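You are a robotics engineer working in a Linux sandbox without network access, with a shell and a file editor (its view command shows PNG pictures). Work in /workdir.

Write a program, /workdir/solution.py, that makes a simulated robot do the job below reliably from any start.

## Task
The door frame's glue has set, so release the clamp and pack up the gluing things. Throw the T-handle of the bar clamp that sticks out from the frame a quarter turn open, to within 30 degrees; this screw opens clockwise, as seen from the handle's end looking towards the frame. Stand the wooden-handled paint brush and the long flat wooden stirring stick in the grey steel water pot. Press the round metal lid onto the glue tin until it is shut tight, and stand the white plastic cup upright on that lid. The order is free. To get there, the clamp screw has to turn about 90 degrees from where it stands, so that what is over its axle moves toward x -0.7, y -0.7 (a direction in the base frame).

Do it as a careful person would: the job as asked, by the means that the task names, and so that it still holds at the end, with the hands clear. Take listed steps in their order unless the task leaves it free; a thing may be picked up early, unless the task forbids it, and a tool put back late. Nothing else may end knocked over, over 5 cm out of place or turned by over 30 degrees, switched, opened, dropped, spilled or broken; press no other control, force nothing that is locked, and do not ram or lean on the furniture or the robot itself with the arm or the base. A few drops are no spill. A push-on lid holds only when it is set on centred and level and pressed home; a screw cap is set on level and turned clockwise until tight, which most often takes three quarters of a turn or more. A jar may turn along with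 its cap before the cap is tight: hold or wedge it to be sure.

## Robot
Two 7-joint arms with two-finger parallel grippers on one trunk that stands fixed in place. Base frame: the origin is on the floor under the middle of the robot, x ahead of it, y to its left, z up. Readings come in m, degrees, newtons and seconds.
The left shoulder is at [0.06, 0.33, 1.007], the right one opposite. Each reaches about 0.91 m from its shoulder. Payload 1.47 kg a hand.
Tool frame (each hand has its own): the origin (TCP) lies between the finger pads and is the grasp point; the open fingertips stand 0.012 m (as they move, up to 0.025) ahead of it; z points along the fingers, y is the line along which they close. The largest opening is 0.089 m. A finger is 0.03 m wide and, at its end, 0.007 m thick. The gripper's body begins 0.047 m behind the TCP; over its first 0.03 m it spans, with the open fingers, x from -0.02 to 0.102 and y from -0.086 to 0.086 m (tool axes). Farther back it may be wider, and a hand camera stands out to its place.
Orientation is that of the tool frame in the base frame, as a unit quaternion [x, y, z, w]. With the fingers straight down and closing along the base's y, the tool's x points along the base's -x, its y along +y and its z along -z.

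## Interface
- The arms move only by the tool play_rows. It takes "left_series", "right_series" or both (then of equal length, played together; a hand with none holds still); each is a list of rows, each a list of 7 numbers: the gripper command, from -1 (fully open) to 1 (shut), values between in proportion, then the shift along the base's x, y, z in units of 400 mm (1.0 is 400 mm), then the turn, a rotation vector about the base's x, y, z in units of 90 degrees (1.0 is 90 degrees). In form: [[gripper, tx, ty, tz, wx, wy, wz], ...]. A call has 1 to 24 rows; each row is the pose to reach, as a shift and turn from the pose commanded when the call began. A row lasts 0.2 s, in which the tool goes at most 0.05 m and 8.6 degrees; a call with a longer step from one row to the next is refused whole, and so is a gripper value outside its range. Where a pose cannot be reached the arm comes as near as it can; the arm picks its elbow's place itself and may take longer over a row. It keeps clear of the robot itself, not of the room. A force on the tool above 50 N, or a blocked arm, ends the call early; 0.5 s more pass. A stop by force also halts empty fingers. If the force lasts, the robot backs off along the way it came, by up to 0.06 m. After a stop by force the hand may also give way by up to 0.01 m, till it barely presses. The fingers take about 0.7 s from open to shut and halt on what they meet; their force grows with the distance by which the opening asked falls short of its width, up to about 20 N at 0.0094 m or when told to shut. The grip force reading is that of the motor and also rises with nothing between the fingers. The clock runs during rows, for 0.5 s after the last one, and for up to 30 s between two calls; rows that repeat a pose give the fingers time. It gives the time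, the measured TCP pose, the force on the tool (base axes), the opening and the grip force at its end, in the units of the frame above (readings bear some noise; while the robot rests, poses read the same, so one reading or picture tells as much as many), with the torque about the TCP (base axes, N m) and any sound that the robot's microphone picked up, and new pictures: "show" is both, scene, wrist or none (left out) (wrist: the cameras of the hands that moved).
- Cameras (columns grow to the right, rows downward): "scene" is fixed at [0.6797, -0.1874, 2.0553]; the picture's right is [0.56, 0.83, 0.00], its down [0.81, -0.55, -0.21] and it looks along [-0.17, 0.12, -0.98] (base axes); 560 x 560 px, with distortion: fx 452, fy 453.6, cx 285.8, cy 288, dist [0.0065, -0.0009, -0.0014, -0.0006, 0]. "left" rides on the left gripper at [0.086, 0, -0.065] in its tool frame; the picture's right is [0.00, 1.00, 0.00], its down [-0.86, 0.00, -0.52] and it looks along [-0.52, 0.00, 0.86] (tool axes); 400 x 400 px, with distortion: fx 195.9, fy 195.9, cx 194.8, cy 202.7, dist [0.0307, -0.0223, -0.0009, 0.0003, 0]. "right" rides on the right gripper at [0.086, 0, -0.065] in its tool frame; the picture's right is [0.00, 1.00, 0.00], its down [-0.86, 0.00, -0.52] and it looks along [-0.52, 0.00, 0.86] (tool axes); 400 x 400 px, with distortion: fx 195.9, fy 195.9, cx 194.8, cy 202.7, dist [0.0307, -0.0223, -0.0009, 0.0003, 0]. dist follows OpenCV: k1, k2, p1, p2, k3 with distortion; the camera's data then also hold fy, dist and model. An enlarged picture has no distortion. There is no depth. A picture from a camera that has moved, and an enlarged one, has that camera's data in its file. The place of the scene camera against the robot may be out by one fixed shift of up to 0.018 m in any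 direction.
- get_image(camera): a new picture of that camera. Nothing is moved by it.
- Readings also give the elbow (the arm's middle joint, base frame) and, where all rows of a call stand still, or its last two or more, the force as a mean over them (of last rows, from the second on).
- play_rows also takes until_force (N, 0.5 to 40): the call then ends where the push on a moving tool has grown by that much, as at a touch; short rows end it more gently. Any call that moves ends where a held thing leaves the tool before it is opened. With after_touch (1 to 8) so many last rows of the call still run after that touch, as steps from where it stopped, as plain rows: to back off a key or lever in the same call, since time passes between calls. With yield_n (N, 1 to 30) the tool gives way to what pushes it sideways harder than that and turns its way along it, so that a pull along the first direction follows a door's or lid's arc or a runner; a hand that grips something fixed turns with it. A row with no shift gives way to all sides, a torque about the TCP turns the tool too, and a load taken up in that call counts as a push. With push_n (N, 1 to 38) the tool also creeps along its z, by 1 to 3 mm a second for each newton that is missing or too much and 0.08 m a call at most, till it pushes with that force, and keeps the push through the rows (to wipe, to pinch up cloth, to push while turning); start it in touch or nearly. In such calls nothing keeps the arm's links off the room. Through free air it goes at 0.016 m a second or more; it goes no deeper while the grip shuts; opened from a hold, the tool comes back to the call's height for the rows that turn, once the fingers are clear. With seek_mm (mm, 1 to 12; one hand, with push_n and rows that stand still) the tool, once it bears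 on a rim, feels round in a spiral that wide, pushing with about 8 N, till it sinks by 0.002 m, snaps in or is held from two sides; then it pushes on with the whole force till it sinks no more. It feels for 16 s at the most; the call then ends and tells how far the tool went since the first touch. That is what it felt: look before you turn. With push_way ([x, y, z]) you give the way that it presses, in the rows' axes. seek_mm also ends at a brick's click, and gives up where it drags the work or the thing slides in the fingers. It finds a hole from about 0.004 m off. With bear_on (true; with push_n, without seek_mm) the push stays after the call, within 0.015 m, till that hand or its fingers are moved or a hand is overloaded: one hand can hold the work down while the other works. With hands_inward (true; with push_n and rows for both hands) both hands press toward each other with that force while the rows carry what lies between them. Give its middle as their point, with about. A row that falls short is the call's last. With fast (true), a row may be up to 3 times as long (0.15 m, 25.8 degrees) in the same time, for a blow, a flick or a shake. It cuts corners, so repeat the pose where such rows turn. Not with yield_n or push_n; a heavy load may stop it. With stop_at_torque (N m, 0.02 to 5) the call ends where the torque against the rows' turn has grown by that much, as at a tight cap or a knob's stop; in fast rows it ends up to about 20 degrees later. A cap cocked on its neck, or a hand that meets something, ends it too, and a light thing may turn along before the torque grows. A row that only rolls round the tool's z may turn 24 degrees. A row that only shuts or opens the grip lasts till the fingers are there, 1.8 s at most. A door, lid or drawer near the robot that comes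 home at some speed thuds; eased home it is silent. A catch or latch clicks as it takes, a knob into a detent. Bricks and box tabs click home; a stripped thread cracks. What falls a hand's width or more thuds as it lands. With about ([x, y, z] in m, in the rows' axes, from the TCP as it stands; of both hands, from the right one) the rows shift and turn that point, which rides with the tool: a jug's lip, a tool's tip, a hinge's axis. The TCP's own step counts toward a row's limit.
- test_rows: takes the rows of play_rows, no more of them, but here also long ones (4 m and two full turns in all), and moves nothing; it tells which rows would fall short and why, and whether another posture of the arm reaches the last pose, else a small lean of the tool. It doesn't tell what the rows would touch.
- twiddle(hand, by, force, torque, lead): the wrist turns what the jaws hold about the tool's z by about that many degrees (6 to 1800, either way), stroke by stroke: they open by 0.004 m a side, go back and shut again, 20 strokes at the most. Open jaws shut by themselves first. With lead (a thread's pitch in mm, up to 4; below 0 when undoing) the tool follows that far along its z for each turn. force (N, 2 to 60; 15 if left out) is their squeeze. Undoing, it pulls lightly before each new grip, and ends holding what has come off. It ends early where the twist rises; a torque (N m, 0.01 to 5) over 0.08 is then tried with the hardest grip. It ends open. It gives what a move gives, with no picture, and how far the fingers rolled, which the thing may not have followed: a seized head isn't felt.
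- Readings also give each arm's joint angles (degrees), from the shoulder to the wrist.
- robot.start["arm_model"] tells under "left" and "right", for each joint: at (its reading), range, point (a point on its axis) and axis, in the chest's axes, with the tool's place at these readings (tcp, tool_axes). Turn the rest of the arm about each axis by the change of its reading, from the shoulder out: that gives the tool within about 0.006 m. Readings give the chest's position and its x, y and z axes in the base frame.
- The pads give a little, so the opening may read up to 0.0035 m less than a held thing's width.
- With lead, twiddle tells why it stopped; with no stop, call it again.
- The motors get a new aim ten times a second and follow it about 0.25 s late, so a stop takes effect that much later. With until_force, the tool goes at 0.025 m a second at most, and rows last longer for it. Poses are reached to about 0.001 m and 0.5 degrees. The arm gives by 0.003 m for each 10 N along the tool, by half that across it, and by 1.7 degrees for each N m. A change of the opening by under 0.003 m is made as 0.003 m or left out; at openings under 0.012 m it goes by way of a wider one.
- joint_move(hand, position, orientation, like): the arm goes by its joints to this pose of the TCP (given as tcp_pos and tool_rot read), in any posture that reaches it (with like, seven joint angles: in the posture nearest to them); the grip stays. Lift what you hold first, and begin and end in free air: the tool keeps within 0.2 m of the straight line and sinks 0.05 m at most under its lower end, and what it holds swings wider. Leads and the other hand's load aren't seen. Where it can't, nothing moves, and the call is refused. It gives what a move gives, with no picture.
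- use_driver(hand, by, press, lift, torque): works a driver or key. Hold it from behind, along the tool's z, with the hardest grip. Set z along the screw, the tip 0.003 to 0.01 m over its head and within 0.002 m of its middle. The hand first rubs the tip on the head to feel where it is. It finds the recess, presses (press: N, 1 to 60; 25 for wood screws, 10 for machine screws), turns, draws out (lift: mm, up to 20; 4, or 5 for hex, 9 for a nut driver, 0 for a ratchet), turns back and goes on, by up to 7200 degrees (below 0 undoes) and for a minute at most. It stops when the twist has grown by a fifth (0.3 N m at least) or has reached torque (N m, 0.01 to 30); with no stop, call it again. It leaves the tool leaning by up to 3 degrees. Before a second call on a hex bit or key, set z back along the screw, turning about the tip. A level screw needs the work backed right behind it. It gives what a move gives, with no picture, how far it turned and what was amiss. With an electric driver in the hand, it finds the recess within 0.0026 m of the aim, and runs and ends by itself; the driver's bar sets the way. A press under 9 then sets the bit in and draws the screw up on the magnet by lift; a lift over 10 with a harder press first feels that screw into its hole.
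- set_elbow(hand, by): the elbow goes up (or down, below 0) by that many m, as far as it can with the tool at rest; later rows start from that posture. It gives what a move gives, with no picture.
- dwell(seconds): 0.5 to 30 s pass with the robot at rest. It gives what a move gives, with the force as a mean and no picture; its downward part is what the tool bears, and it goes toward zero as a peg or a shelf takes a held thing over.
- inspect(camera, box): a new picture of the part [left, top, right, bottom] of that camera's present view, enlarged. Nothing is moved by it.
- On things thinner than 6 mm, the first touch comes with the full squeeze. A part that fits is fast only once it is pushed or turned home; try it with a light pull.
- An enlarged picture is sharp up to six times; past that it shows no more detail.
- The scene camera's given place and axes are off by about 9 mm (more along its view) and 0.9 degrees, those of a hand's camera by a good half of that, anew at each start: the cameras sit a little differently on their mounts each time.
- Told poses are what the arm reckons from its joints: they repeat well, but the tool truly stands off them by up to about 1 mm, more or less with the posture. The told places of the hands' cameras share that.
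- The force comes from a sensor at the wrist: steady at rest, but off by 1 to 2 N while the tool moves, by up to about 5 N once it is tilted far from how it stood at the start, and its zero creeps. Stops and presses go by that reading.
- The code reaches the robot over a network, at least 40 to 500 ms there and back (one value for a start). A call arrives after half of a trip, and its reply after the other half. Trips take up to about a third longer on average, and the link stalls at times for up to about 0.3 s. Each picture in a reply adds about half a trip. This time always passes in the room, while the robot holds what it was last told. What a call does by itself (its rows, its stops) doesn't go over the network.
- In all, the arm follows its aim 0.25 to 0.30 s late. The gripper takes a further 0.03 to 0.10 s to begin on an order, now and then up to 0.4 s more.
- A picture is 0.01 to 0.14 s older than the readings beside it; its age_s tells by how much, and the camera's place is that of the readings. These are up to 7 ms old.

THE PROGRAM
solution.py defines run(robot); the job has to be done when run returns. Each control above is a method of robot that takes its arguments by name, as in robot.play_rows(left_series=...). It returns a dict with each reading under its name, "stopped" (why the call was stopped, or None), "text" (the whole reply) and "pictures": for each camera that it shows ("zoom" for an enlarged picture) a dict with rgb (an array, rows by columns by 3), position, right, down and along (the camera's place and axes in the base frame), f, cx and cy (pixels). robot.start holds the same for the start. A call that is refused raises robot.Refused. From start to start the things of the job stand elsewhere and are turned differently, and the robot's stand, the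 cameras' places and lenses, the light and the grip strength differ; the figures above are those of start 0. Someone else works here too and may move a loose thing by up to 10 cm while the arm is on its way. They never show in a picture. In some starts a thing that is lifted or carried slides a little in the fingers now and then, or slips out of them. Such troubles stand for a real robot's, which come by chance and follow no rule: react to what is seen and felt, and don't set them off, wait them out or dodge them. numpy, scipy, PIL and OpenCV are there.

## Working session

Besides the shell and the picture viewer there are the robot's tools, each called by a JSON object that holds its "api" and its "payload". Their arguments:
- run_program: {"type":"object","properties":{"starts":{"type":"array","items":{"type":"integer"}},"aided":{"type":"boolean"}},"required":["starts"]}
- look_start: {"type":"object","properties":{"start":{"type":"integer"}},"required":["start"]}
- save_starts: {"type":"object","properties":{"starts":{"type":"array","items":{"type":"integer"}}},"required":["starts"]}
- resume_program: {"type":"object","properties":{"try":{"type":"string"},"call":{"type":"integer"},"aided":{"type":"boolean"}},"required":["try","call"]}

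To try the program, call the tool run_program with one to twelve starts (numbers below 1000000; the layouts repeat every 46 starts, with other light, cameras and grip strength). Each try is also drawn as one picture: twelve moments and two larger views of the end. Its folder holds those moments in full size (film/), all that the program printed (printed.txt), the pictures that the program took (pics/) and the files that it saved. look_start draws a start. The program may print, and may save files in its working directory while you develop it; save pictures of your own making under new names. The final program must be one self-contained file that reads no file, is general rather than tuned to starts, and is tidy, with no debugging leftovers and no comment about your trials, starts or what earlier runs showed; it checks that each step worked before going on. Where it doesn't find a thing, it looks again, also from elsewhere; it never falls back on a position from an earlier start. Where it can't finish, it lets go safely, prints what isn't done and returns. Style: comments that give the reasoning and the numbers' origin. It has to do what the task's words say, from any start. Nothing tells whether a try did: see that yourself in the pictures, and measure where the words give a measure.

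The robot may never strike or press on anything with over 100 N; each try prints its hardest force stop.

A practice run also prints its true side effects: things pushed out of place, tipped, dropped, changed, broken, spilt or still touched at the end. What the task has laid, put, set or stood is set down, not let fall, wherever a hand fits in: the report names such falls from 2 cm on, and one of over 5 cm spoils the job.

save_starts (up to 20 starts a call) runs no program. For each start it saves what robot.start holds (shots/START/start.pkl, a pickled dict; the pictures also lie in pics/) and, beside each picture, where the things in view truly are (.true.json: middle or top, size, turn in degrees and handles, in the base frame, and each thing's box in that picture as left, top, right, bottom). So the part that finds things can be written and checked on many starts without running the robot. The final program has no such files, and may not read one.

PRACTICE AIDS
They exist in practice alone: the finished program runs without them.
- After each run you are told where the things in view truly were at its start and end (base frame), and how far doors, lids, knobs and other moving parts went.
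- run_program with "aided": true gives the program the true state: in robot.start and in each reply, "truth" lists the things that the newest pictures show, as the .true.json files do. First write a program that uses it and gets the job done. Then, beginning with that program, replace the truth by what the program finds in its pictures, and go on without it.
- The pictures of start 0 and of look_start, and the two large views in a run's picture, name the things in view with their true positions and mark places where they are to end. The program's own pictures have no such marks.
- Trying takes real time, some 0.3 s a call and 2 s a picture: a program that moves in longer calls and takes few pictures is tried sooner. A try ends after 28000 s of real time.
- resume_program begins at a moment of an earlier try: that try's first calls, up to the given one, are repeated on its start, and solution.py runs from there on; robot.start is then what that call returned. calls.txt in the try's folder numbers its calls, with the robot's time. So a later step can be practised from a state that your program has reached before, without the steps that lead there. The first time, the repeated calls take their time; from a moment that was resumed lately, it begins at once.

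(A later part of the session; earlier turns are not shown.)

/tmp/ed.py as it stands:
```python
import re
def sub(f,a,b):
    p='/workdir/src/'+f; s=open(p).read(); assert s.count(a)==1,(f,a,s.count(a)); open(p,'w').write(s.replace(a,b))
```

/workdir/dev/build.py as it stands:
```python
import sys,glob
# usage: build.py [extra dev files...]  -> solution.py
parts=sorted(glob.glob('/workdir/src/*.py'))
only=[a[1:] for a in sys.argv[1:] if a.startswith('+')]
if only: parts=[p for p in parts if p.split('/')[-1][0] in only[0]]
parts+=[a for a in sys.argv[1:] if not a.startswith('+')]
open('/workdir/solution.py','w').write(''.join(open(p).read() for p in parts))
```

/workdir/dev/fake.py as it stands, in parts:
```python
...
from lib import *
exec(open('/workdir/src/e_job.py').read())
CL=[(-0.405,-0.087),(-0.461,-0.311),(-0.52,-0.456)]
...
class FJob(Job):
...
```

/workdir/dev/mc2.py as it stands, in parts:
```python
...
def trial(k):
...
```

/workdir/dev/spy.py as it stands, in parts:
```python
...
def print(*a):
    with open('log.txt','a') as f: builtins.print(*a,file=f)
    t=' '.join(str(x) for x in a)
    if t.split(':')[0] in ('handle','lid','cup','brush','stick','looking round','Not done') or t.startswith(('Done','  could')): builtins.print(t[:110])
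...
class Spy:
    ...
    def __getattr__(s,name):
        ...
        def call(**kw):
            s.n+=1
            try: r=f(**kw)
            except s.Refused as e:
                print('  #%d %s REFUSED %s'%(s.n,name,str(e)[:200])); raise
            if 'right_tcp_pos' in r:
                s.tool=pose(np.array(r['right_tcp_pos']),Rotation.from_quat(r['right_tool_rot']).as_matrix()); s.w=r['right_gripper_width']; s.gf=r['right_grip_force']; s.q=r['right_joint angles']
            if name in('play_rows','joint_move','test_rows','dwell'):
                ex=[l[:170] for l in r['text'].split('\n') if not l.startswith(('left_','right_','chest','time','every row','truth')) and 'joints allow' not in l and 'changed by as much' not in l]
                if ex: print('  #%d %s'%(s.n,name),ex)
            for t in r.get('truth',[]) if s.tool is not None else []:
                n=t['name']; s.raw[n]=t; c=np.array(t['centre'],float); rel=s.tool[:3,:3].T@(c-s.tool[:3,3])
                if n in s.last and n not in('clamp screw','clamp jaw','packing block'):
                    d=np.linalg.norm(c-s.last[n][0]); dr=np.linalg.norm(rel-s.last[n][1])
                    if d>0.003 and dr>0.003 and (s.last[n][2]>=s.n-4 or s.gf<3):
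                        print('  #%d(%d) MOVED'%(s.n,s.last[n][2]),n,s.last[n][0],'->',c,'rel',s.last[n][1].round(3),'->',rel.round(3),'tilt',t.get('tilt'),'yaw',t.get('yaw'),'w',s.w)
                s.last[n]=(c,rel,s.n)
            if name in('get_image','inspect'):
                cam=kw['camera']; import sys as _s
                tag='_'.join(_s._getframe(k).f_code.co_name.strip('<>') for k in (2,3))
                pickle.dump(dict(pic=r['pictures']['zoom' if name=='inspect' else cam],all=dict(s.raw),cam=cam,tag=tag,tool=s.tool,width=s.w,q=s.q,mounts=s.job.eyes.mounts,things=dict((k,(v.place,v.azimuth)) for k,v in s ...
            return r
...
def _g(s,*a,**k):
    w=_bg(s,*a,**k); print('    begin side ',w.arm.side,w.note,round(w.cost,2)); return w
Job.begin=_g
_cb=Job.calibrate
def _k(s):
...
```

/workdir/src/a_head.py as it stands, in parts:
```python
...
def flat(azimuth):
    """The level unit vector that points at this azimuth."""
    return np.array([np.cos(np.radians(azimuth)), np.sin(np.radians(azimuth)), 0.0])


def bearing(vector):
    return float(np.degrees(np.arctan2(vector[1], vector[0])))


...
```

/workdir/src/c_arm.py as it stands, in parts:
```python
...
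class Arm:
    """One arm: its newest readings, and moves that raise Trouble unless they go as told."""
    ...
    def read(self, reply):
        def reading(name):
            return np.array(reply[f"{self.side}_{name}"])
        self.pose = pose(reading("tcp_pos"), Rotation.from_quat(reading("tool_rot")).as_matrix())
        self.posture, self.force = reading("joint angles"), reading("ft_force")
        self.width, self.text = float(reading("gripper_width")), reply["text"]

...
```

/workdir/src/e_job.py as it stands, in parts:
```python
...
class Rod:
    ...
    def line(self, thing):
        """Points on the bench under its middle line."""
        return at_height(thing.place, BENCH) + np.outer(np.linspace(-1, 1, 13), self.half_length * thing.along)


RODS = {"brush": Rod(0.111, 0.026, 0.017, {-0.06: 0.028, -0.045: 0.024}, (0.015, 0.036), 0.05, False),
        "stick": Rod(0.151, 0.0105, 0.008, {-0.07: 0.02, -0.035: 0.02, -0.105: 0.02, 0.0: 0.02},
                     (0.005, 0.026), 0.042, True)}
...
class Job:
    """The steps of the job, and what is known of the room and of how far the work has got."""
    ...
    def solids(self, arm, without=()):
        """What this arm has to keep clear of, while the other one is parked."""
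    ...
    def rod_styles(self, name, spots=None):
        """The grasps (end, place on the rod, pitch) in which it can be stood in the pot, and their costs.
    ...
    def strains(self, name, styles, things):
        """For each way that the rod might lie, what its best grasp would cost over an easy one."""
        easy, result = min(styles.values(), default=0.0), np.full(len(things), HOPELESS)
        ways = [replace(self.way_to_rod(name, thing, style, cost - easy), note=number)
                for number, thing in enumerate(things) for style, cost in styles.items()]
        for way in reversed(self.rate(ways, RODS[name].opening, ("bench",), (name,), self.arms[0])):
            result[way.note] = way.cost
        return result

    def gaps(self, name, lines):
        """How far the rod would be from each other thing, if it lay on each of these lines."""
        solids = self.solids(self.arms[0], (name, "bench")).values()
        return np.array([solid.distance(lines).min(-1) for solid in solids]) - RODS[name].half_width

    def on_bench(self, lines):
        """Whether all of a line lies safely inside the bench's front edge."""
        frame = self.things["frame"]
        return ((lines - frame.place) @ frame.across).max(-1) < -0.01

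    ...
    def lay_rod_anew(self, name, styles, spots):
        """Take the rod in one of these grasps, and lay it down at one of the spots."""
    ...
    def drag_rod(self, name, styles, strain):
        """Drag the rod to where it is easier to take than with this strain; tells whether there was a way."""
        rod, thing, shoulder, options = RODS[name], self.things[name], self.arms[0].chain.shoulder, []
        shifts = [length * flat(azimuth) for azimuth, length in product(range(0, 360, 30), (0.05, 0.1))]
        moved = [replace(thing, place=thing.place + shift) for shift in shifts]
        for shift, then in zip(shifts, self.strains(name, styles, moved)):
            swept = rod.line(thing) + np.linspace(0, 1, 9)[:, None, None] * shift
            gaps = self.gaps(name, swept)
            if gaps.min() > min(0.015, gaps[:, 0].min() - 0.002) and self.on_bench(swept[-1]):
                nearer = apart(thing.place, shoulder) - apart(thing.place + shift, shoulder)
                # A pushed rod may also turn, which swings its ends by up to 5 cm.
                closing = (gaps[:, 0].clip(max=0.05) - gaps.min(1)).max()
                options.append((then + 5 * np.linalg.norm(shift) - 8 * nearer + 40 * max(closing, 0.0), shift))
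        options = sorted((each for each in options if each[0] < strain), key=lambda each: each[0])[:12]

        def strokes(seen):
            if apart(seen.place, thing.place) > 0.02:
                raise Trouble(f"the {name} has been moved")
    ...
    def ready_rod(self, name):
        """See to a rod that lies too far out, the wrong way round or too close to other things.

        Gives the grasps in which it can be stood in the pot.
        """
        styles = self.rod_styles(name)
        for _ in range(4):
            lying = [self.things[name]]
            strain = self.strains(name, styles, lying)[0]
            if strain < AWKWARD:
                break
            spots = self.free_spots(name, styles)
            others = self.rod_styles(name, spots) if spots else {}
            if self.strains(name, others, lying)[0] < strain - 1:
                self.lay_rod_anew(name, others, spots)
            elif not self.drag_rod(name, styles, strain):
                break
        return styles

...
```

```bash
cd /workdir; python3 - <<'E'
exec(open('/tmp/ed.py').read())
f='e_job.py'
sub(f,'''            others = self.rod_styles(name, spots) if spots else {}
            if self.strains(name, others, lying)[0] < strain - 1:
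                self.lay_rod_anew(name, others, spots)
            elif not self.drag_rod(name, styles, strain):
''','''            others = spots and self.rod_styles(name, spots)
            if others and self.strains(name, others, lying)[0] < strain - 1:
                self.lay_rod_anew(name, others, spots)
            elif not self.drag_rod(name, others or styles, strain):
''')
sub(f,"easy, result = min(styles.values(), default=0.0),","easy, result = min(styles.values()),")
E
cd dev; export OMP_NUM_THREADS=1 OPENBLAS_NUM_THREADS=1; time python3 mc2.py k 16 45 52 84 90 100 103 136 2>&1 | cut -c1-250; grep DRAG /tmp/mc2.txt | grep " ok " | cut -c1-170 | head -14
```

```text
16 L16 FAIL brush r0.83 az-38 gap19 ['brush:no way within reach', 'brush:no way within reach'] DRAG-stick 16.1(0.0,-75,45) DRAG-stick DRAG-brush brush DRAG-stick DRAG-brush brush
45 L45 FAIL brush r0.85 az-58 gap35 ['brush:no way within reach', 'brush:no way within reach'] DRAG-brush brush DRAG-brush brush
52 L6 FAIL brush r0.83 az-73 gap58 ['brush:no way within reach', 'brush:no way within reach'] DRAG-stick 4.6(9,75,30) DRAG-brush brush DRAG-brush brush
84 L38 FAIL brush r0.81 az80 gap47 ['brush:no way within reach', 'brush:no way within reach'] DRAG-brush brush DRAG-brush brush
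90 L44 FAIL brush r0.80 az-91 gap36 ['brush:no way within reach', 'brush:no way within reach'] DRAG-brush brush DRAG-brush brush
100 L8 ok brush r0.78 az-118 gap41 [] DRAG-brush 5.0(6,120,30) RELAY brush 2.8(-1,-0.06,30) 1.5 brush 1.1(1,-0.06,30) 0.4(300,) stick 1.0(-1,-0.07,30) 0.4(300,)
103 L11 FAIL brush r0.85 az142 gap21 ['brush:no way within reach', 'brush:no way within reach'] DRAG-brush brush DRAG-brush brush
136 L44 FAIL brush r0.83 az66 gap23 ['brush:no way within reach', 'brush:no way within reach'] DRAG-brush brush DRAG-brush brush
4 L4 ok brush r0.39 az-164 gap79 [] DRAG-stick 3.6(6,-90,30) brush 4.0(1,-0.04,15) 0.5(300,) stick 2.7(-1,-0.07,0.0) 0.6(300,)
5 L5 ok stick r0.81 az78 gap103 [] DRAG-stick 3.8(8,-75,45) brush 2.5(1,-0.06,30) 0.6(240,) stick 1.3(1,-0.07,30) 0.5(240,)
6 L6 ok brush r0.64 az82 gap14 [] DRAG-stick 3.9(12,75,30) brush 1.2(1,-0.06,15) 0.5(280,) stick 1.5(1,-0.07,15) 0.4(280,)
7 L7 ok brush r0.73 az141 gap47 [] DRAG-stick RELAY brush 2.6(-1,-0.06,30) 1.4 brush 1.4(1,-0.06,30) 0.4(60,) DRAG-stick 15.3(1,-90,55) DRAG-stick 3.4(12,-90,30) stick 2.
8 L8 ok stick r0.79 az119 gap7 [] DRAG-stick 9.6(4,-90,55) RELAY brush 7.7(-1,-0.04,55) 2.6 brush 1.3(1,-0.06,30) 0.4(300,) stick 2.9(-1,-0.07,0.0) 0.6(300,)
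13 L13 ok brush r0.45 az77 gap12 [] DRAG-brush 9.4(0.0,150,45) brush 1.2(1,-0.06,30) 0.5(0.0,) stick 0.9(1,-0.07,30) 0.5(0.0,)
17 L17 ok stick r0.83 az111 gap185 [] DRAG-stick 3.9(7,-105,45) brush 2.7(1,-0.06,30) 0.6(260,) stick 1.6(-1,-0.07,15) 0.4(260,)
19 L19 ok brush r0.72 az-9 gap9 [] DRAG-brush 3.1(12,30,15) brush 0.8(1,-0.06,30) 0.4(260,) stick 1.6(-1,-0.07,30) 0.8(260,)
28 L28 ok brush r0.45 az146 gap34 [] DRAG-stick 2.8(7,90,30) brush 4.6(1,-0.04,0.0) 1.3(260,) stick 1.6(1,-0.07,15) 0.5(260,)
31 L31 ok brush r0.59 az-31 gap36 [] DRAG-stick 1.8(9,-105,30) brush 0.7(1,-0.06,30) 0.4(260,) stick 1.0(-1,-0.07,30) 0.5(260,)
34 L34 ok brush r0.36 az-143 gap32 [] DRAG-brush 8.1(0.0,120,0.0) brush 1.6(1,-0.06,30) 0.4(180,) stick 0.9(-1,-0.07,30) 0.4(180,)
36 L36 ok brush r0.73 az151 gap24 [] DRAG-stick 2.0(6,-90,30) RELAY brush 3.2(-1,-0.06,30) 2.9 brush 1.3(1,-0.06,15) 0.6(60,) stick 1.7(-1,-0.07,30) 0.9(75,)
38 L38 ok stick r0.84 az123 gap106 [] DRAG-stick 4.7(9,-105,45) brush 1.4(1,-0.06,15) 0.5(280,) stick 3.1(-1,-0.1,30) 0.8(265,)
41 L41 ok stick r0.73 az-103 gap32 [] DRAG-stick 9.4(0.0,105,15) brush 0.8(1,-0.06,30) 0.4(280,) stick 1.8(-1,-0.07,30) 0.5(280,)
real	0m57.401s
user	1m43.619s
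sys	0m0.309s
```

```bash
cd /workdir/dev; cat > t7.py <<'E'
from mc2 import *
def d(s,name,styles,strain):
    if name!='brush': return False
    rod,thing=RODS[name],s.things[name]; so=s.solids(s.arms[0],(name,'bench')); sh=s.arms[0].chain.shoulder
    shifts=[l*flat(a) for a,l in product(range(90,211,30),(0.05,0.1))]; print(len(styles),strain,file=sys.stderr)
    for shift,then in zip(shifts,s.strains(name,styles,[replace(thing,place=thing.place+x) for x in shifts])):
        g=s.gaps(name,rod.line(thing)+np.linspace(0,1,9)[:,None,None]*shift)
        print('  ',round(bearing(shift)),shift.round(2)[:2],round(then,1),list(so)[g.min(1).argmin()],g.min().round(3),file=sys.stderr)
    raise SystemExit
FJob.drag_rod=d
for k in (90,84):
    try: trial(k)
    except SystemExit: pass
E
python3 t7.py 2>&1 | cut -c1-220
```

```text
20 9.0
   90 [0.   0.05] 9.0 stick -0.001
   90 [0.  0.1] 9.0 stick -0.026
   120 [-0.02  0.04] 9.0 stick -0.013
   120 [-0.05  0.09] 9.0 stick -0.026
   150 [-0.04  0.02] 9.0 stick -0.012
   150 [-0.09  0.05] 4.4 stick -0.026
   180 [-0.05  0.  ] 9.0 stick 0.002
   180 [-0.1  0. ] 9.0 stick -0.026
   -150 [-0.04 -0.03] 9.0 stick 0.025
   -150 [-0.09 -0.05] 9.0 stick 0.013
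20 9.0
   90 [0.   0.05] 9.0 stick 0.006
   90 [0.  0.1] 9.0 stick -0.026
   120 [-0.02  0.04] 9.0 stick -0.003
   120 [-0.05  0.09] 2.1 stick -0.026
   150 [-0.04  0.02] 9.0 stick 0.002
   150 [-0.09  0.05] 2.3 stick -0.026
   180 [-0.05  0.  ] 9.0 stick 0.019
   180 [-0.1  0. ] 9.0 stick -0.009
   -150 [-0.04 -0.03] 9.0 stick 0.044
   -150 [-0.09 -0.05] 9.0 stick 0.04
```

```bash
cd /workdir; python3 - <<'E'
exec(open('/tmp/ed.py').read())
f='e_job.py'
sub(f,'''    def gaps(self, name, lines):
        """How far the rod would be from each other thing, if it lay on each of these lines."""
        solids = self.solids(self.arms[0], (name, "bench")).values()
''','''    def gaps(self, name, lines, without=()):
        """How far the rod would be from each other thing, if it lay on each of these lines."""
        solids = self.solids(self.arms[0], (name, "bench", *without)).values()
''')
sub(f,'''            gaps = self.gaps(name, swept)
            if gaps.min() > min(0.015, gaps[:, 0].min() - 0.002) and self.on_bench(swept[-1]):
''','''            gaps, firm = self.gaps(name, swept), self.gaps(name, swept, RODS)     # the other rod may give way
            if firm.min() > min(0.015, firm[:, 0].min() - 0.002) and self.on_bench(swept[-1]):
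''')
E
cd dev; export OMP_NUM_THREADS=1 OPENBLAS_NUM_THREADS=1; python3 mc2.py k 16 45 52 84 90 103 136 2>&1 | cut -c1-200; cd ..; bash dev/all.sh; grep -c " ok " /tmp/fall.txt; grep "RELAY\|DRAG\|FAIL" /tmp/fall.txt | awk '{printf "%s %s ",$1,$2; for(i=12;i<=NF;i++) printf "%s ",$i; print ""}' | cut -c1-200
```

```text
16 L16 FAIL brush r0.83 az-38 gap19 ['brush:no way within reach', 'brush:no way within reach'] DRAG-stick 13.2(13,-75,45) DRAG-stick DRAG-brush brush DRAG-stick DRAG-brush brush
45 L45 ok brush r0.85 az-58 gap35 [] DRAG-brush 10.0(1,60,45) brush 1.1(1,-0.06,30) 0.4(260,) stick 1.1(1,-0.07,30) 0.5(260,)
52 L6 ok brush r0.83 az-73 gap58 [] DRAG-stick 4.6(11,75,30) DRAG-brush 5.2(2,75,45) brush 1.5(1,-0.06,30) 0.4(280,) stick 2.1(1,-0.04,15) 0.6(280,)
84 L38 ok brush r0.81 az80 gap47 [] DRAG-brush 9.3(1,270,45) brush 2.1(1,-0.06,30) 0.5(260,) stick 1.2(1,-0.07,30) 0.5(260,)
90 L44 ok brush r0.80 az-91 gap36 [] DRAG-brush 10.8(1,75,45) RELAY brush 6.1(-1,-0.04,30) 1.3 brush 1.2(1,-0.06,30) 0.4(300,) stick 1.4(1,-0.07,30) 0.8(285,)
103 L11 ok brush r0.85 az142 gap21 [] DRAG-brush 18.3(0.0,255,55) RELAY brush 6.4(-1,-0.06,30) 1.7 brush 1.8(1,-0.06,30) 1.2(120,) stick 2.8(1,-0.07,0.0) 1.3(105,)
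136 L44 ok brush r0.83 az66 gap23 [] DRAG-brush 14.3(0.0,300,45) brush 3.9(1,-0.06,30) 0.4(300,) stick 1.4(1,-0.07,30) 0.8(285,)
46
4 ok DRAG-stick 4.1(7,-90,30) brush 2.9(1,-0.06,15) 0.6(80) stick 2.9(-1,-0.07,0) 0.9(80) 
5 ok DRAG-stick 3.6(7,-90,30) brush 2.3(1,-0.06,30) 0.6(240) stick 2.4(-1,-0.04,15) 0.5(240) 
6 ok DRAG-stick 3.9(11,75,30) brush 3.8(1,-0.06,15) 0.5(280) stick 1.5(1,-0.07,15) 0.4(280) 
7 ok DRAG-stick 12.3(1,-75,45) brush 3.1(1,-0.06,15) 1.5(120) DRAG-stick 4.0(15,-90,30) stick 3.1(1,-0.07,15) 0.6(120) 
8 ok RELAY brush 7.9(-1,-0.04,55) 2.3 brush 1.3(1,-0.06,15) 0.4(300) stick 1.0(-1,-0.07,30) 0.4(300) 
9 ok DRAG-stick 7.1(0,105,15) brush 0.8(1,-0.06,30) 0.4(240) stick 1.1(-1,-0.07,30) 0.5(240) 
12 ok RELAY brush 3.7(-1,-0.06,30) 2.0 brush 1.3(1,-0.06,15) 0.5(260) stick 1.9(-1,-0.07,15) 0.8(245) 
16 ok DRAG-stick 9.0(12,-75,30) brush 2.4(1,-0.04,15) 0.6(220) stick 3.1(-1,-0.07,30) 0.5(220) 
20 ok RELAY brush 1.7(-1,-0.06,30) 1.1 brush 1.2(1,-0.06,30) 0.7(100) stick 2.8(-1,-0.04,0) 0.7(100) 
22 ok RELAY brush 3.1(-1,-0.06,30) 2.4 brush 1.6(1,-0.06,30) 0.8(220) stick 3.1(1,-0.07,15) 2.1(190) 
24 ok brush 1.9(1,-0.06,30) 0.4(60) RELAY stick 3.5(-1,-0.07,0) 1.3 stick 1.6(-1,-0.07,15) 0.4(60) 
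28 ok DRAG-stick 2.7(7,90,30) brush 0.8(1,-0.06,30) 0.5(280) stick 1.7(1,-0.07,15) 0.5(280) 
31 ok DRAG-stick 2.4(9,-105,30) brush 0.8(1,-0.06,30) 0.4(100) stick 1.2(-1,-0.07,30) 0.6(100) 
32 ok DRAG-stick 4.5(5,90,30) brush 1.2(1,-0.06,30) 0.6(140) stick 4.1(1,-0.07,15) 1.1(125) 
34 ok RELAY brush 7.7(-1,-0.04,55) 2.2 brush 0.8(1,-0.06,30) 0.4(0) stick 1.0(-1,-0.07,30) 0.4(0) 
36 ok DRAG-stick 5.0(3,-90,30) brush 0.7(1,-0.06,30) 0.3(120) stick 1.3(-1,-0.07,30) 0.6(120) 
40 ok RELAY brush 1.7(-1,-0.06,30) 1.0 brush 1.1(1,-0.06,30) 0.4(300) stick 2.4(1,-0.07,0) 0.6(300) 
```

```bash
cd /workdir
python3 - <<'E'
p='/workdir/dev/spy.py'; s=open(p).read()
s=s.replace("w.arm.side,w.note,round(w.cost,2))","w.arm.side,w.note,round(w.cost,2),'off %.0f'%np.abs(w.arm.posture-w.posture).max())")
s=s.replace("_cb=Job.calibrate","""_la=Job.lay_rod_anew
def _l(s,name,*a): print('RELAY',name); return _la(s,name,*a)
Job.lay_rod_anew=_l
_cb=Job.calibrate""").replace("if n in s.last and n not in('clamp screw',","if n in s.last and n not in('wooden wedge','clamp screw',")
open(p,'w').write(s)
E
awk 'length>120 {print FILENAME":"FNR": "length}' src/*.py; python3 dev/build.py dev/spy.py; python3 -c "import solution"
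```

```text
(no output)
```

{"api": "run_program", "payload": {"starts": [206,189,238,242,250,254,264,270,237,239], "aided": true}}

```text
start 206: the program ran to its end; ended at 389 s after 303 calls; force stops 0; side effects: none; picture: runs/025_start206/film.png
truly, at the start (base frame, m): clamp screw middle [0.53, 0.286, 0.824], turned to -0.0 degrees (shut -5400.0, open 1980.0); paint brush middle [0.763, -0.449, 0.808], turned 145.0 degrees; brush water pot middle [0.535, -0.501, 0.847], turned 44.0 degrees; glue tin middle [0.501, -0.296, 0.869], turned 166.0 degrees; stirring stick middle [0.764, -0.298, 0.804], turned -41.0 degrees; glue cup middle [0.897, -0.304, 0.838], turned -117.0 degrees; tin lid middle [0.7, -0.12, 0.847], turned 45.0 degrees; tape measure middle [0.389, -0.431, 0.833], turned 85.0 degrees
truly, at the end (base frame, m): clamp screw middle [0.531, 0.286, 0.824], turned to 89.4 degrees (shut -5400.0, open 1980.0); paint brush middle [0.551, -0.487, 0.908], turned -136.0 degrees; brush water pot middle [0.535, -0.501, 0.847], turned 44.0 degrees; glue tin middle [0.502, -0.296, 0.869], turned 166.0 degrees; stirring stick middle [0.55, -0.487, 0.948], turned -137.0 degrees; glue cup middle [0.503, -0.296, 0.98], turned -147.0 degrees; tin lid middle [0.502, -0.296, 0.938], turned 46.0 degrees
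truly, parts that move: clamp screw turns from -5400 (shut) to 1980 (open) degrees: -0 at the start, -0 to 89.4 on the way, 89.4 at the end; clamp jaw slides from -60 (shut) to 22 (open) mm: -0 at the start, -0 to 1 on the way, 1 at the end

start 189: the program ran to its end; ended at 438 s after 282 calls; force stops 0; side effects: none; picture: runs/025_start189/film.png
truly, at the start (base frame, m): clamp screw middle [0.495, 0.251, 0.824], turned to -0.0 degrees (shut -5400.0, open 1980.0); paint brush middle [0.573, -0.431, 0.808], turned 135.0 degrees; brush water pot middle [0.649, -0.379, 0.847], turned -21.0 degrees; glue tin middle [0.534, -0.219, 0.869], turned 128.0 degrees; stirring stick middle [0.781, -0.605, 0.804], turned 77.0 degrees; glue cup middle [0.911, -0.359, 0.838], turned -114.0 degrees; tin lid middle [0.665, -0.156, 0.847], turned 45.0 degrees; tape measure middle [0.354, -0.467, 0.833], turned 85.0 degrees
truly, at the end (base frame, m): clamp screw middle [0.496, 0.25, 0.824], turned to 86.5 degrees (shut -5400.0, open 1980.0); paint brush middle [0.661, -0.361, 0.908], turned -124.0 degrees; brush water pot middle [0.649, -0.379, 0.847], turned -21.0 degrees; glue tin middle [0.534, -0.219, 0.869], turned 128.0 degrees; stirring stick middle [0.69, -0.389, 0.94], turned -176.0 degrees; glue cup middle [0.535, -0.218, 0.98], turned -114.0 degrees; tin lid middle [0.534, -0.219, 0.938], turned 47.0 degrees
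truly, parts that move: clamp screw turns from -5400 (shut) to 1980 (open) degrees: -0 at the start, -0 to 86.5 on the way, 86.5 at the end; clamp jaw slides from -60 (shut) to 22 (open) mm: -0 at the start, -0 to 1 on the way, 1 at the end

start 238: the program ran to its end; ended at 423 s after 361 calls; force stops 0; side effects: none; picture: runs/025_start238/film.png
truly, at the start (base frame, m): clamp screw middle [0.495, 0.322, 0.824], turned to -0.0 degrees (shut -5400.0, open 1980.0); paint brush middle [0.573, -0.334, 0.808], turned -137.0 degrees; brush water pot middle [0.413, -0.279, 0.847], turned 172.0 degrees; glue tin middle [0.537, -0.212, 0.869], turned 45.0 degrees; stirring stick middle [0.778, -0.437, 0.804], turned 157.0 degrees; glue cup middle [0.781, -0.263, 0.838], turned 53.0 degrees; tin lid middle [0.665, -0.085, 0.847], turned 45.0 degrees; tape measure middle [0.354, -0.396, 0.833], turned 85.0 degrees
truly, at the end (base frame, m): clamp screw middle [0.496, 0.321, 0.824], turned to 91.6 degrees (shut -5400.0, open 1980.0); paint brush middle [0.402, -0.26, 0.908], turned -60.0 degrees; brush water pot middle [0.413, -0.279, 0.847], turned 172.0 degrees; glue tin middle [0.538, -0.212, 0.869], turned 45.0 degrees; stirring stick middle [0.392, -0.269, 0.948], turned 136.0 degrees; glue cup middle [0.537, -0.211, 0.98], turned 52.0 degrees; tin lid middle [0.538, -0.212, 0.938], turned 45.0 degrees
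truly, parts that move: clamp screw turns from -5400 (shut) to 1980 (open) degrees: -0 at the start, -0 to 91.6 on the way, 91.6 at the end; clamp jaw slides from -60 (shut) to 22 (open) mm: -0 at the start, -0 to 1 on the way, 1 at the end
brush: right arm: stopped in row 4 (right hand): the held thing left the tool; the commanded pose is now the m
brush: right arm: stopped in row 5 (right hand): the held thing left the tool; the commanded pose is now the m

start 242: the program ran to its end; ended at 401 s after 307 calls; force stops 0; side effects: none; picture: runs/025_start242/film.png
truly, at the start (base frame, m): clamp screw middle [0.495, 0.322, 0.824], turned to -0.0 degrees (shut -5400.0, open 1980.0); paint brush middle [0.716, -0.381, 0.808], turned 149.0 degrees; brush water pot middle [0.55, -0.468, 0.847], turned 120.0 degrees; glue tin middle [0.467, -0.236, 0.869], turned -138.0 degrees; stirring stick middle [0.757, -0.304, 0.804], turned 135.0 degrees; glue cup middle [0.79, -0.173, 0.838], turned -39.0 degrees; tin lid middle [0.665, -0.085, 0.847], turned 45.0 degrees; tape measure middle [0.354, -0.396, 0.833], turned 85.0 degrees
truly, at the end (base frame, m): clamp screw middle [0.496, 0.321, 0.824], turned to 90.5 degrees (shut -5400.0, open 1980.0); paint brush middle [0.559, -0.45, 0.908], turned -115.0 degrees; brush water pot middle [0.55, -0.468, 0.847], turned 120.0 degrees; glue tin middle [0.467, -0.235, 0.869], turned -138.0 degrees; stirring stick middle [0.522, -0.439, 0.943], turned 115.0 degrees; glue cup middle [0.468, -0.234, 0.98], turned -44.0 degrees; tin lid middle [0.467, -0.235, 0.938], turned 52.0 degrees
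truly, parts that move: clamp screw turns from -5400 (shut) to 1980 (open) degrees: -0 at the start, -0 to 90.5 on the way, 90.5 at the end; clamp jaw slides from -60 (shut) to 22 (open) mm: -0 at the start, -0 to 1 on the way, 1 at the end

start 250: the program ran to its end; ended at 407 s after 325 calls; force stops 0; side effects: none; picture: runs/025_start250/film.png
truly, at the start (base frame, m): clamp screw middle [0.495, 0.322, 0.824], turned to -0.0 degrees (shut -5400.0, open 1980.0); paint brush middle [0.625, -0.414, 0.808], turned 172.0 degrees; brush water pot middle [0.407, -0.303, 0.847], turned -6.0 degrees; glue tin middle [0.544, -0.189, 0.869], turned -137.0 degrees; stirring stick middle [0.757, -0.304, 0.804], turned 135.0 degrees; glue cup middle [0.848, -0.28, 0.838], turned -2.0 degrees; tin lid middle [0.665, -0.085, 0.847], turned 45.0 degrees; tape measure middle [0.354, -0.396, 0.833], turned 85.0 degrees
truly, at the end (base frame, m): clamp screw middle [0.496, 0.321, 0.824], turned to 90.0 degrees (shut -5400.0, open 1980.0); paint brush middle [0.409, -0.324, 0.908], turned 97.0 degrees; brush water pot middle [0.407, -0.303, 0.847], turned -6.0 degrees; glue tin middle [0.544, -0.189, 0.869], turned -137.0 degrees; stirring stick middle [0.445, -0.315, 0.943], turned -37.0 degrees; glue cup middle [0.544, -0.188, 0.98], turned -2.0 degrees; tin lid middle [0.544, -0.189, 0.938], turned 41.0 degrees
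truly, parts that move: clamp screw turns from -5400 (shut) to 1980 (open) degrees: -0 at the start, -0 to 90 on the way, 90 at the end; clamp jaw slides from -60 (shut) to 22 (open) mm: -0 at the start, -0 to 1 on the way, 1 at the end
brush: right arm: stopped in row 6 (right hand): the held thing left the tool; the commanded pose is now the m

start 254: the program ran to its end; ended at 406 s after 308 calls; force stops 0; side effects: none; picture: runs/025_start254/film.png
truly, at the start (base frame, m): clamp screw middle [0.46, 0.286, 0.824], turned to -0.0 degrees (shut -5400.0, open 1980.0); paint brush middle [0.537, -0.396, 0.808], turned 135.0 degrees; brush water pot middle [0.472, -0.504, 0.847], turned 173.0 degrees; glue tin middle [0.502, -0.248, 0.869], turned 45.0 degrees; stirring stick middle [0.733, -0.343, 0.804], turned 152.0 degrees; glue cup middle [0.843, -0.293, 0.838], turned -135.0 degrees; tin lid middle [0.629, -0.12, 0.847], turned 45.0 degrees; tape measure middle [0.318, -0.431, 0.833], turned 85.0 degrees
truly, at the end (base frame, m): clamp screw middle [0.46, 0.286, 0.824], turned to 89.0 degrees (shut -5400.0, open 1980.0); paint brush middle [0.462, -0.521, 0.909], turned 60.0 degrees; brush water pot middle [0.472, -0.504, 0.847], turned 174.0 degrees; glue tin middle [0.502, -0.247, 0.869], turned 45.0 degrees; stirring stick middle [0.495, -0.535, 0.944], turned -74.0 degrees; glue cup middle [0.504, -0.246, 0.98], turned -132.0 degrees; tin lid middle [0.502, -0.247, 0.938], turned 47.0 degrees; cotton rag middle [0.204, -0.627, 0.801], its own corners [[0.231, -0.792, 0.801], [0.364, -0.595, 0.801], [0.182, -0.469, 0.801], [0.049, -0.666, 0.801]], 100% lying open
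truly, parts that move: clamp screw turns from -5400 (shut) to 1980 (open) degrees: -0 at the start, -0 to 89 on the way, 89 at the end; clamp jaw slides from -60 (shut) to 22 (open) mm: -0 at the start, -0 to 1 on the way, 1 at the end

start 264: the program ran to its end; ended at 462 s after 381 calls; force stops 0; side effects: none; picture: runs/025_start264/film.png
truly, at the start (base frame, m): clamp screw middle [0.577, -0.172, 0.824], turned to -0.0 degrees (shut -5400.0, open 1980.0); paint brush middle [0.15, -0.71, 0.808], turned 90.0 degrees; brush water pot middle [0.067, -0.778, 0.847], turned 80.0 degrees; glue tin middle [0.279, -0.587, 0.869], turned 5.0 degrees; stirring stick middle [0.278, -0.929, 0.804], turned 34.0 degrees; glue cup middle [0.437, -0.722, 0.838], turned 38.0 degrees; tin lid middle [0.41, -0.58, 0.847], turned 0.0 degrees; clamp jaw middle [0.576, -0.433, 0.784], slid to -0.0 (shut -0.06, open 0.022)
truly, at the end (base frame, m): clamp screw middle [0.577, -0.173, 0.824], turned to 89.6 degrees (shut -5400.0, open 1980.0); paint brush middle [0.045, -0.779, 0.908], turned 3.0 degrees; brush water pot middle [0.066, -0.778, 0.847], turned 80.0 degrees; glue tin middle [0.279, -0.587, 0.869], turned 5.0 degrees; stirring stick middle [0.052, -0.815, 0.943], turned -132.0 degrees; glue cup middle [0.279, -0.587, 0.98], turned 38.0 degrees; tin lid middle [0.279, -0.587, 0.938], turned -20.0 degrees; tape measure middle [-0.03, -0.58, 0.833], turned 40.0 degrees; red pencil middle [-0.083, -0.787, 0.803], turned 70.0 degrees; cotton rag middle [-0.248, -0.638, 0.801], its own corners [[-0.347, -0.773, 0.801], [-0.113, -0.729, 0.801], [-0.153, -0.511, 0.801], [-0.386, -0.555, 0.801]], 100% lying open
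truly, parts that move: clamp screw turns from -5400 (shut) to 1980 (open) degrees: -0 at the start, -0 to 89.6 on the way, 89.6 at the end; clamp jaw slides from -60 (shut) to 22 (open) mm: -0 at the start, -0 to 1 on the way, 1 at the end
stick: right arm: stopped in row 18 (right hand): the held thing left the tool; the commanded pose is now the 
stick: the right arm cannot change to that posture

start 270: the program ran to its end; ended at 332 s after 277 calls; force stops 0; side effects: none; picture: runs/025_start270/film.png
truly, at the start (base frame, m): clamp screw middle [0.495, 0.322, 0.824], turned to -0.0 degrees (shut -5400.0, open 1980.0); paint brush middle [0.655, -0.456, 0.808], turned 169.0 degrees; brush water pot middle [0.411, -0.275, 0.847], turned -134.0 degrees; glue tin middle [0.523, -0.198, 0.869], turned 51.0 degrees; stirring stick middle [0.751, -0.321, 0.804], turned -47.0 degrees; glue cup middle [0.784, -0.183, 0.838], turned -24.0 degrees; tin lid middle [0.665, -0.085, 0.847], turned 45.0 degrees; tape measure middle [0.354, -0.396, 0.833], turned 85.0 degrees
truly, at the end (base frame, m): clamp screw middle [0.496, 0.321, 0.824], turned to 90.5 degrees (shut -5400.0, open 1980.0); paint brush middle [0.399, -0.257, 0.908], turned -57.0 degrees; brush water pot middle [0.411, -0.275, 0.847], turned -134.0 degrees; glue tin middle [0.523, -0.198, 0.869], turned 51.0 degrees; stirring stick middle [0.399, -0.257, 0.948], turned -56.0 degrees; glue cup middle [0.524, -0.199, 0.98], turned -24.0 degrees; tin lid middle [0.523, -0.198, 0.938], turned 47.0 degrees
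truly, parts that move: clamp screw turns from -5400 (shut) to 1980 (open) degrees: -0 at the start, -0 to 90.5 on the way, 90.5 at the end; clamp jaw slides from -60 (shut) to 22 (open) mm: -0 at the start, -0 to 1 on the way, 1 at the end

start 237: the program ran to its end; ended at 464 s after 316 calls; force stops 0; side effects: none; picture: runs/025_start237/film.png
truly, at the start (base frame, m): clamp screw middle [0.495, 0.322, 0.824], turned to -0.0 degrees (shut -5400.0, open 1980.0); paint brush middle [0.638, -0.466, 0.808], turned 126.0 degrees; brush water pot middle [0.501, -0.49, 0.847], turned -42.0 degrees; glue tin middle [0.502, -0.266, 0.869], turned -49.0 degrees; stirring stick middle [0.922, -0.458, 0.804], turned 56.0 degrees; glue cup middle [0.897, -0.286, 0.838], turned -82.0 degrees; tin lid middle [0.665, -0.085, 0.847], turned 45.0 degrees; tape measure middle [0.354, -0.396, 0.833], turned 85.0 degrees; clamp jaw middle [0.678, 0.137, 0.784], slid to -0.0 (shut -0.06, open 0.022)
truly, at the end (base frame, m): clamp screw middle [0.496, 0.321, 0.824], turned to 90.1 degrees (shut -5400.0, open 1980.0); paint brush middle [0.516, -0.484, 0.914], turned -160.0 degrees; brush water pot middle [0.501, -0.49, 0.847], turned -43.0 degrees; glue tin middle [0.502, -0.266, 0.869], turned -49.0 degrees; stirring stick middle [0.487, -0.448, 0.939], turned 97.0 degrees; glue cup middle [0.503, -0.266, 0.98], turned -81.0 degrees; tin lid middle [0.502, -0.266, 0.938], turned 46.0 degrees
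truly, parts that move: clamp screw turns from -5400 (shut) to 1980 (open) degrees: -0 at the start, -0 to 90.1 on the way, 90.1 at the end; clamp jaw slides from -60 (shut) to 22 (open) mm: -0 at the start, -0 to 1 on the way, 1 at the end
stick: right arm: stopped in row 6 (right hand): the held thing left the tool; the commanded pose is now the m

start 239: the program ran to its end; ended at 314 s after 261 calls; force stops 0; side effects: none; picture: runs/025_start239/film.png
truly, at the start (base frame, m): clamp screw middle [0.53, 0.286, 0.824], turned to -0.0 degrees (shut -5400.0, open 1980.0); paint brush middle [0.655, -0.534, 0.808], turned 45.0 degrees; brush water pot middle [0.663, -0.358, 0.847], turned 12.0 degrees; glue tin middle [0.573, -0.248, 0.869], turned 45.0 degrees; stirring stick middle [0.733, -0.551, 0.804], turned -140.0 degrees; glue cup middle [0.848, -0.25, 0.838], turned 55.0 degrees; tin lid middle [0.7, -0.12, 0.847], turned 45.0 degrees; tape measure middle [0.389, -0.431, 0.833], turned 85.0 degrees
truly, at the end (base frame, m): clamp screw middle [0.531, 0.286, 0.824], turned to 87.6 degrees (shut -5400.0, open 1980.0); paint brush middle [0.673, -0.343, 0.913], turned -124.0 degrees; brush water pot middle [0.663, -0.358, 0.847], turned 12.0 degrees; glue tin middle [0.573, -0.248, 0.869], turned 45.0 degrees; stirring stick middle [0.666, -0.352, 0.951], turned 61.0 degrees; glue cup middle [0.573, -0.249, 0.98], turned 55.0 degrees; tin lid middle [0.573, -0.248, 0.938], turned 44.0 degrees
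truly, parts that move: clamp screw turns from -5400 (shut) to 1980 (open) degrees: -0 at the start, -0 to 87.6 on the way, 87.6 at the end; clamp jaw slides from -60 (shut) to 22 (open) mm: -0 at the start, -0 to 1 on the way, 1 at the end
```

```bash
cd /workdir; for s in 238 250 264 237; do echo == $s; grep -v " err .* s 0.[5-9][0-9]$\| err .* s 1.00$\|stands .* True\|held .* same\|^survey\|pot not seen" runs/025_start$s/log.txt | sed 's/; the commanded pose is now the measured one//; s/ \+/ /g; s/rel .* tilt/tilt/' | cut -c1-150 | awk '/RELAY|stroke stick/{p=1} p' | head -34; done; grep -h "begin side.* off [1-9][0-9]" runs/025_*/log.txt
```

```text
== 238
RELAY brush
 begin side right (-1, -0.045, 30) 4.04 off 4
 begin side right None 1.63 off 4
 begin side right (1, -0.06, 15) 1.23 off 1
 #269 play_rows ['stopped in row 5 (right hand): the held thing left the tool']
 #269(268) MOVED paint brush [ 0.565 -0.463 0.848] -> [ 0.566 -0.452 0.808] tilt 0 yaw -62.0 w 0.0
brush: right arm: stopped in row 5 (right hand): the held thing left the tool
 begin side right (1, -0.06, 15) 1.24 off 1
 begin side right 300 0.44 off 7
 #312(311) MOVED paint brush [ 0.407 -0.268 0.916] -> [ 0.402 -0.26 0.908] tilt 69 yaw -60.0 w 0.0448
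 begin side right (-1, -0.07, 30) 1.0 off 1
 begin side right 300 0.42 off 1
 #354(353) MOVED stirring stick [ 0.415 -0.281 0.956] -> [ 0.393 -0.269 0.948] tilt 72 yaw 136.0 w 0.0448
== 250
RELAY brush
 begin side right (-1, -0.06, 30) 1.69 off 1
 #194 play_rows ['stopped in row 6 (right hand): the held thing left the tool']
 #194(193) MOVED paint brush [ 0.625 -0.414 0.808] -> [ 0.629 -0.407 0.808] tilt 0 yaw 165.0 w 0.0
brush: right arm: stopped in row 6 (right hand): the held thing left the tool
RELAY brush
 begin side right (-1, -0.06, 0) 2.6 off 0
 #219(218) MOVED paint brush [ 0.629 -0.406 0.917] -> [ 0.615 -0.463 0.914] tilt 4 yaw 90.0 w 0.03
 begin side right None 0.93 off 15
 #222(221) MOVED paint brush [ 0.614 -0.464 0.827] -> [ 0.614 -0.463 0.808] tilt 1 yaw 90.0 w 0.03
 begin side right (1, -0.06, 30) 1.12 off 0
 #244(243) MOVED paint brush [ 0.614 -0.463 0.847] -> [ 0.615 -0.465 0.913] tilt 4 yaw 90.0 w 0.0283
 held brush changed prior [ 0.6157 -0.4628 0.918 ] new [ 0.6159 -0.4643 0.9129] true [0.615, -0.465, 0.913] w 0.0283
 begin side right 100 0.58 off 46
 held brush changed prior [ 0.4078 -0.302 0.9132] new [ 0.4081 -0.3046 0.9117] true [0.407, -0.303, 0.914] w 0.0283
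 #263(262) MOVED paint brush [ 0.408 -0.315 0.914] -> [ 0.409 -0.324 0.908] tilt 69 yaw 97.0 w 0.0449
 begin side right (-1, -0.035, 0) 2.82 off 1
 #280(279) MOVED stirring stick [ 0.757 -0.304 0.804] -> [ 0.843 -0.297 0.804] tilt 0 yaw 131.0 w 0.042
 #281(280) MOVED stirring stick [ 0.843 -0.297 0.804] -> [ 0.853 -0.296 0.804] tilt 0 yaw 130.0 w 0.042
 #281 right stick not seen
 begin side right (-1, -0.105, 15) 4.76 off 1
 held stick changed prior [ 0.8314 -0.2737 0.9144] new [ 0.8337 -0.2762 0.9116] true [0.832, -0.275, 0.914] w 0.0189
 #299(298) MOVED stirring stick [ 0.832 -0.275 0.914] -> [ 0.674 -0.064 1.19 ] tilt 28 yaw -150.0 w 0.0189
 begin side right 100 0.63 off 20
 held stick changed prior [ 0.3965 -0.2365 1.1012] new [ 0.3983 -0.2403 1.1001] true [0.397, -0.24, 1.101] w 0.0185
 #310(309) MOVED stirring stick [ 0.403 -0.288 0.987] -> [ 0.403 -0.283 0.955] tilt 88 yaw -69.0 w 0.0185
 #315(314) MOVED stirring stick [ 0.405 -0.298 0.957] -> [ 0.445 -0.315 0.943] tilt 73 yaw -37.0 w 0.0445
== 264
RELAY brush
 begin side right (-1, -0.045, 55) 7.8 off 0
 #194(193) MOVED paint brush [ 0.15 -0.755 1.079] -> [ 0.219 -0.795 1.009] tilt 16 yaw 141.0 w 0.024
 begin side right None 2.25 off 23
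 #201(200) MOVED paint brush [ 0.314 -0.775 0.83 ] -> [ 0.315 -0.774 0.808] tilt 1 yaw -150.0 w 0.024
 begin side right (1, -0.06, 30) 0.94 off 0
 begin side right 0 0.46 off 3
 held brush changed prior [ 0.0665 -0.7785 0.9135] new [ 0.0628 -0.7794 0.9124] true [0.067, -0.779, 0.914] w 0.0285
 #239(238) MOVED paint brush [ 0.055 -0.779 0.916] -> [ 0.046 -0.779 0.908] tilt 69 yaw 3.0 w 0.0451
 begin side right (-1, -0.07, 30) 0.99 off 2
 #265 play_rows ['heard: thud', 'stopped in row 18 (right hand): the held thing left the tool']
 #265(264) MOVED stirring stick [ 0.278 -0.93 0.914] -> [ 0.13 -0.802 0.805] tilt 1 yaw 109.0 w 0.0
stick: right arm: stopped in row 18 (right hand): the held thing left the tool
stroke stick
 begin side right (0, 75, 55) 11.15 off 2
 #286(285) MOVED stirring stick [ 0.13 -0.803 0.804] -> [ 0.162 -0.768 0.804] tilt 0 yaw 127.0 w 0.02
 begin side right (1, -0.07, 30) 2.27 off 4
 #307 test_rows ['right hand would fall short: row 11, 12 (row 11: joint 1, 7 at its end (1 is at the shoulder); short by 0.001 m and 72.0 degrees; an
 #308 joint_move REFUSED it found no way there; nothing moved
 #309 test_rows ['right hand would fall short: row 11, 12 (row 11: joint 1, 7 at its end (1 is at the shoulder); short by 0.001 m and 72.0 degrees; an
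 #310 test_rows ['right hand would fall short: row 10, 11, 12 (row 10: joint 2, 7 at its end (1 is at the shoulder); short by 0.003 m and 68.0 degrees
 #311 joint_move REFUSED it found no way there; nothing moved
 #312 test_rows ['right hand would fall short: row 10, 11, 12 (row 10: joint 2, 7 at its end (1 is at the shoulder); short by 0.003 m and 68.0 degrees
 #313 test_rows ['right hand would fall short: row 10, 11, 12 (row 10: joint 1, 7 at its end (1 is at the shoulder); short by 0.002 m and 62.0 degrees
 #314 joint_move REFUSED it found no way there; nothing moved
 #315 test_rows ['right hand would fall short: row 10, 11, 12 (row 10: joint 1, 7 at its end (1 is at the shoulder); short by 0.002 m and 62.0 degrees
 #316 test_rows ['right hand would fall short: row 11, 12 (row 11: joint 1, 7 at its end (1 is at the shoulder); short by 0.002 m and 86.0 degrees; an
 #317 joint_move REFUSED it found no way there; nothing moved
 #318 test_rows ['right hand would fall short: row 11, 12 (row 11: joint 1, 7 at its end (1 is at the shoulder); short by 0.002 m and 86.0 degrees; an
stick: the right arm cannot change to that posture
 begin side right (-1, -0.105, 30) 3.08 off 1
 #350(349) MOVED stirring stick [ 0.161 -0.767 0.804] -> [ 0.161 -0.767 0.836] tilt 4 yaw 127.0 w 0.0184
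 held stick changed prior [ 0.1608 -0.7672 0.9143] new [ 0.1603 -0.7672 0.9063] true [0.161, -0.767, 0.906] w 0.0184
 begin side right 0 0.96 off 49
== 237
stroke stick
 begin side right (1, -75, 45) 12.27 off 1
 #188(187) MOVED stirring stick [ 0.922 -0.458 0.804] -> [ 0.828 -0.456 0.804] tilt 0 yaw 61.0 w 0.0195
stroke stick
 begin side right (12, -75, 30) 4.54 off 0
 #199(198) MOVED stirring stick [ 0.828 -0.456 0.804] -> [ 0.779 -0.43 0.804] tilt 0 yaw 64.0 w 0.02
 begin side right (1, -0.045, 15) 2.84 off 2
 #221(220) MOVED paint brush [ 0.612 -0.426 1.178] -> [ 0.451 -0.509 1.07 ] tilt 97 yaw 23.0 w 0.024
 begin side right 200 1.54 off 18
 held brush changed prior [ 0.445 -0.5113 1.061 ] new [ 0.4494 -0.5107 1.0613] true [0.451, -0.509, 1.07] w 0.024
 begin side right (1, -0.105, 45) 3.44 off 1
 #256 play_rows ['stopped in row 6 (right hand): the held thing left the tool']
stick: right arm: stopped in row 6 (right hand): the held thing left the tool
 begin side right (1, -0.105, 45) 3.65 off 1
 #271(270) MOVED stirring stick [ 0.779 -0.431 0.804] -> [ 0.697 -0.459 0.804] tilt 0 yaw 64.0 w 0.0419
 #272 right stick err 17.2 0.2 0.0 az -0.5 s 0.94 WRONG
 begin side right (-1, -0.07, 0) 3.2 off 3
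 #276 right stick err -9.5 0.2 0.0 az -0.5 s 0.98 WRONG
 begin side right (-1, -0.07, 15) 2.22 off 0
 begin side right 230 1.44 off 25
 held stick changed prior [ 0.4564 -0.5381 1.101 ] new [ 0.4594 -0.5364 1.0973] true [0.458, -0.537, 1.099] w 0.0189
 #308(307) MOVED stirring stick [ 0.485 -0.495 0.955] -> [ 0.487 -0.448 0.939] tilt 63 yaw 97.0 w 0.0448
    begin side  right 240 0.63 off 14
    begin side  right None 2.14 off 21
    begin side  right 220 0.67 off 36
    begin side  right 200 1.54 off 18
    begin side  right 230 1.44 off 25
    begin side  right (0, 140, 0) 0.31 off 18
    begin side  right None 1.79 off 35
    begin side  right 240 0.47 off 22
    begin side  right None 0.93 off 15
    begin side  right 100 0.58 off 46
    begin side  right 100 0.63 off 20
    begin side  right 60 0.39 off 10
    begin side  right None 1.37 off 15
    begin side  right 60 0.48 off 10
    begin side  right None 2.25 off 23
    begin side  right 0 0.96 off 49
    begin side  right None 0.3 off 10
    begin side  right None 1.02 off 29
    begin side  right 300 0.44 off 11
```

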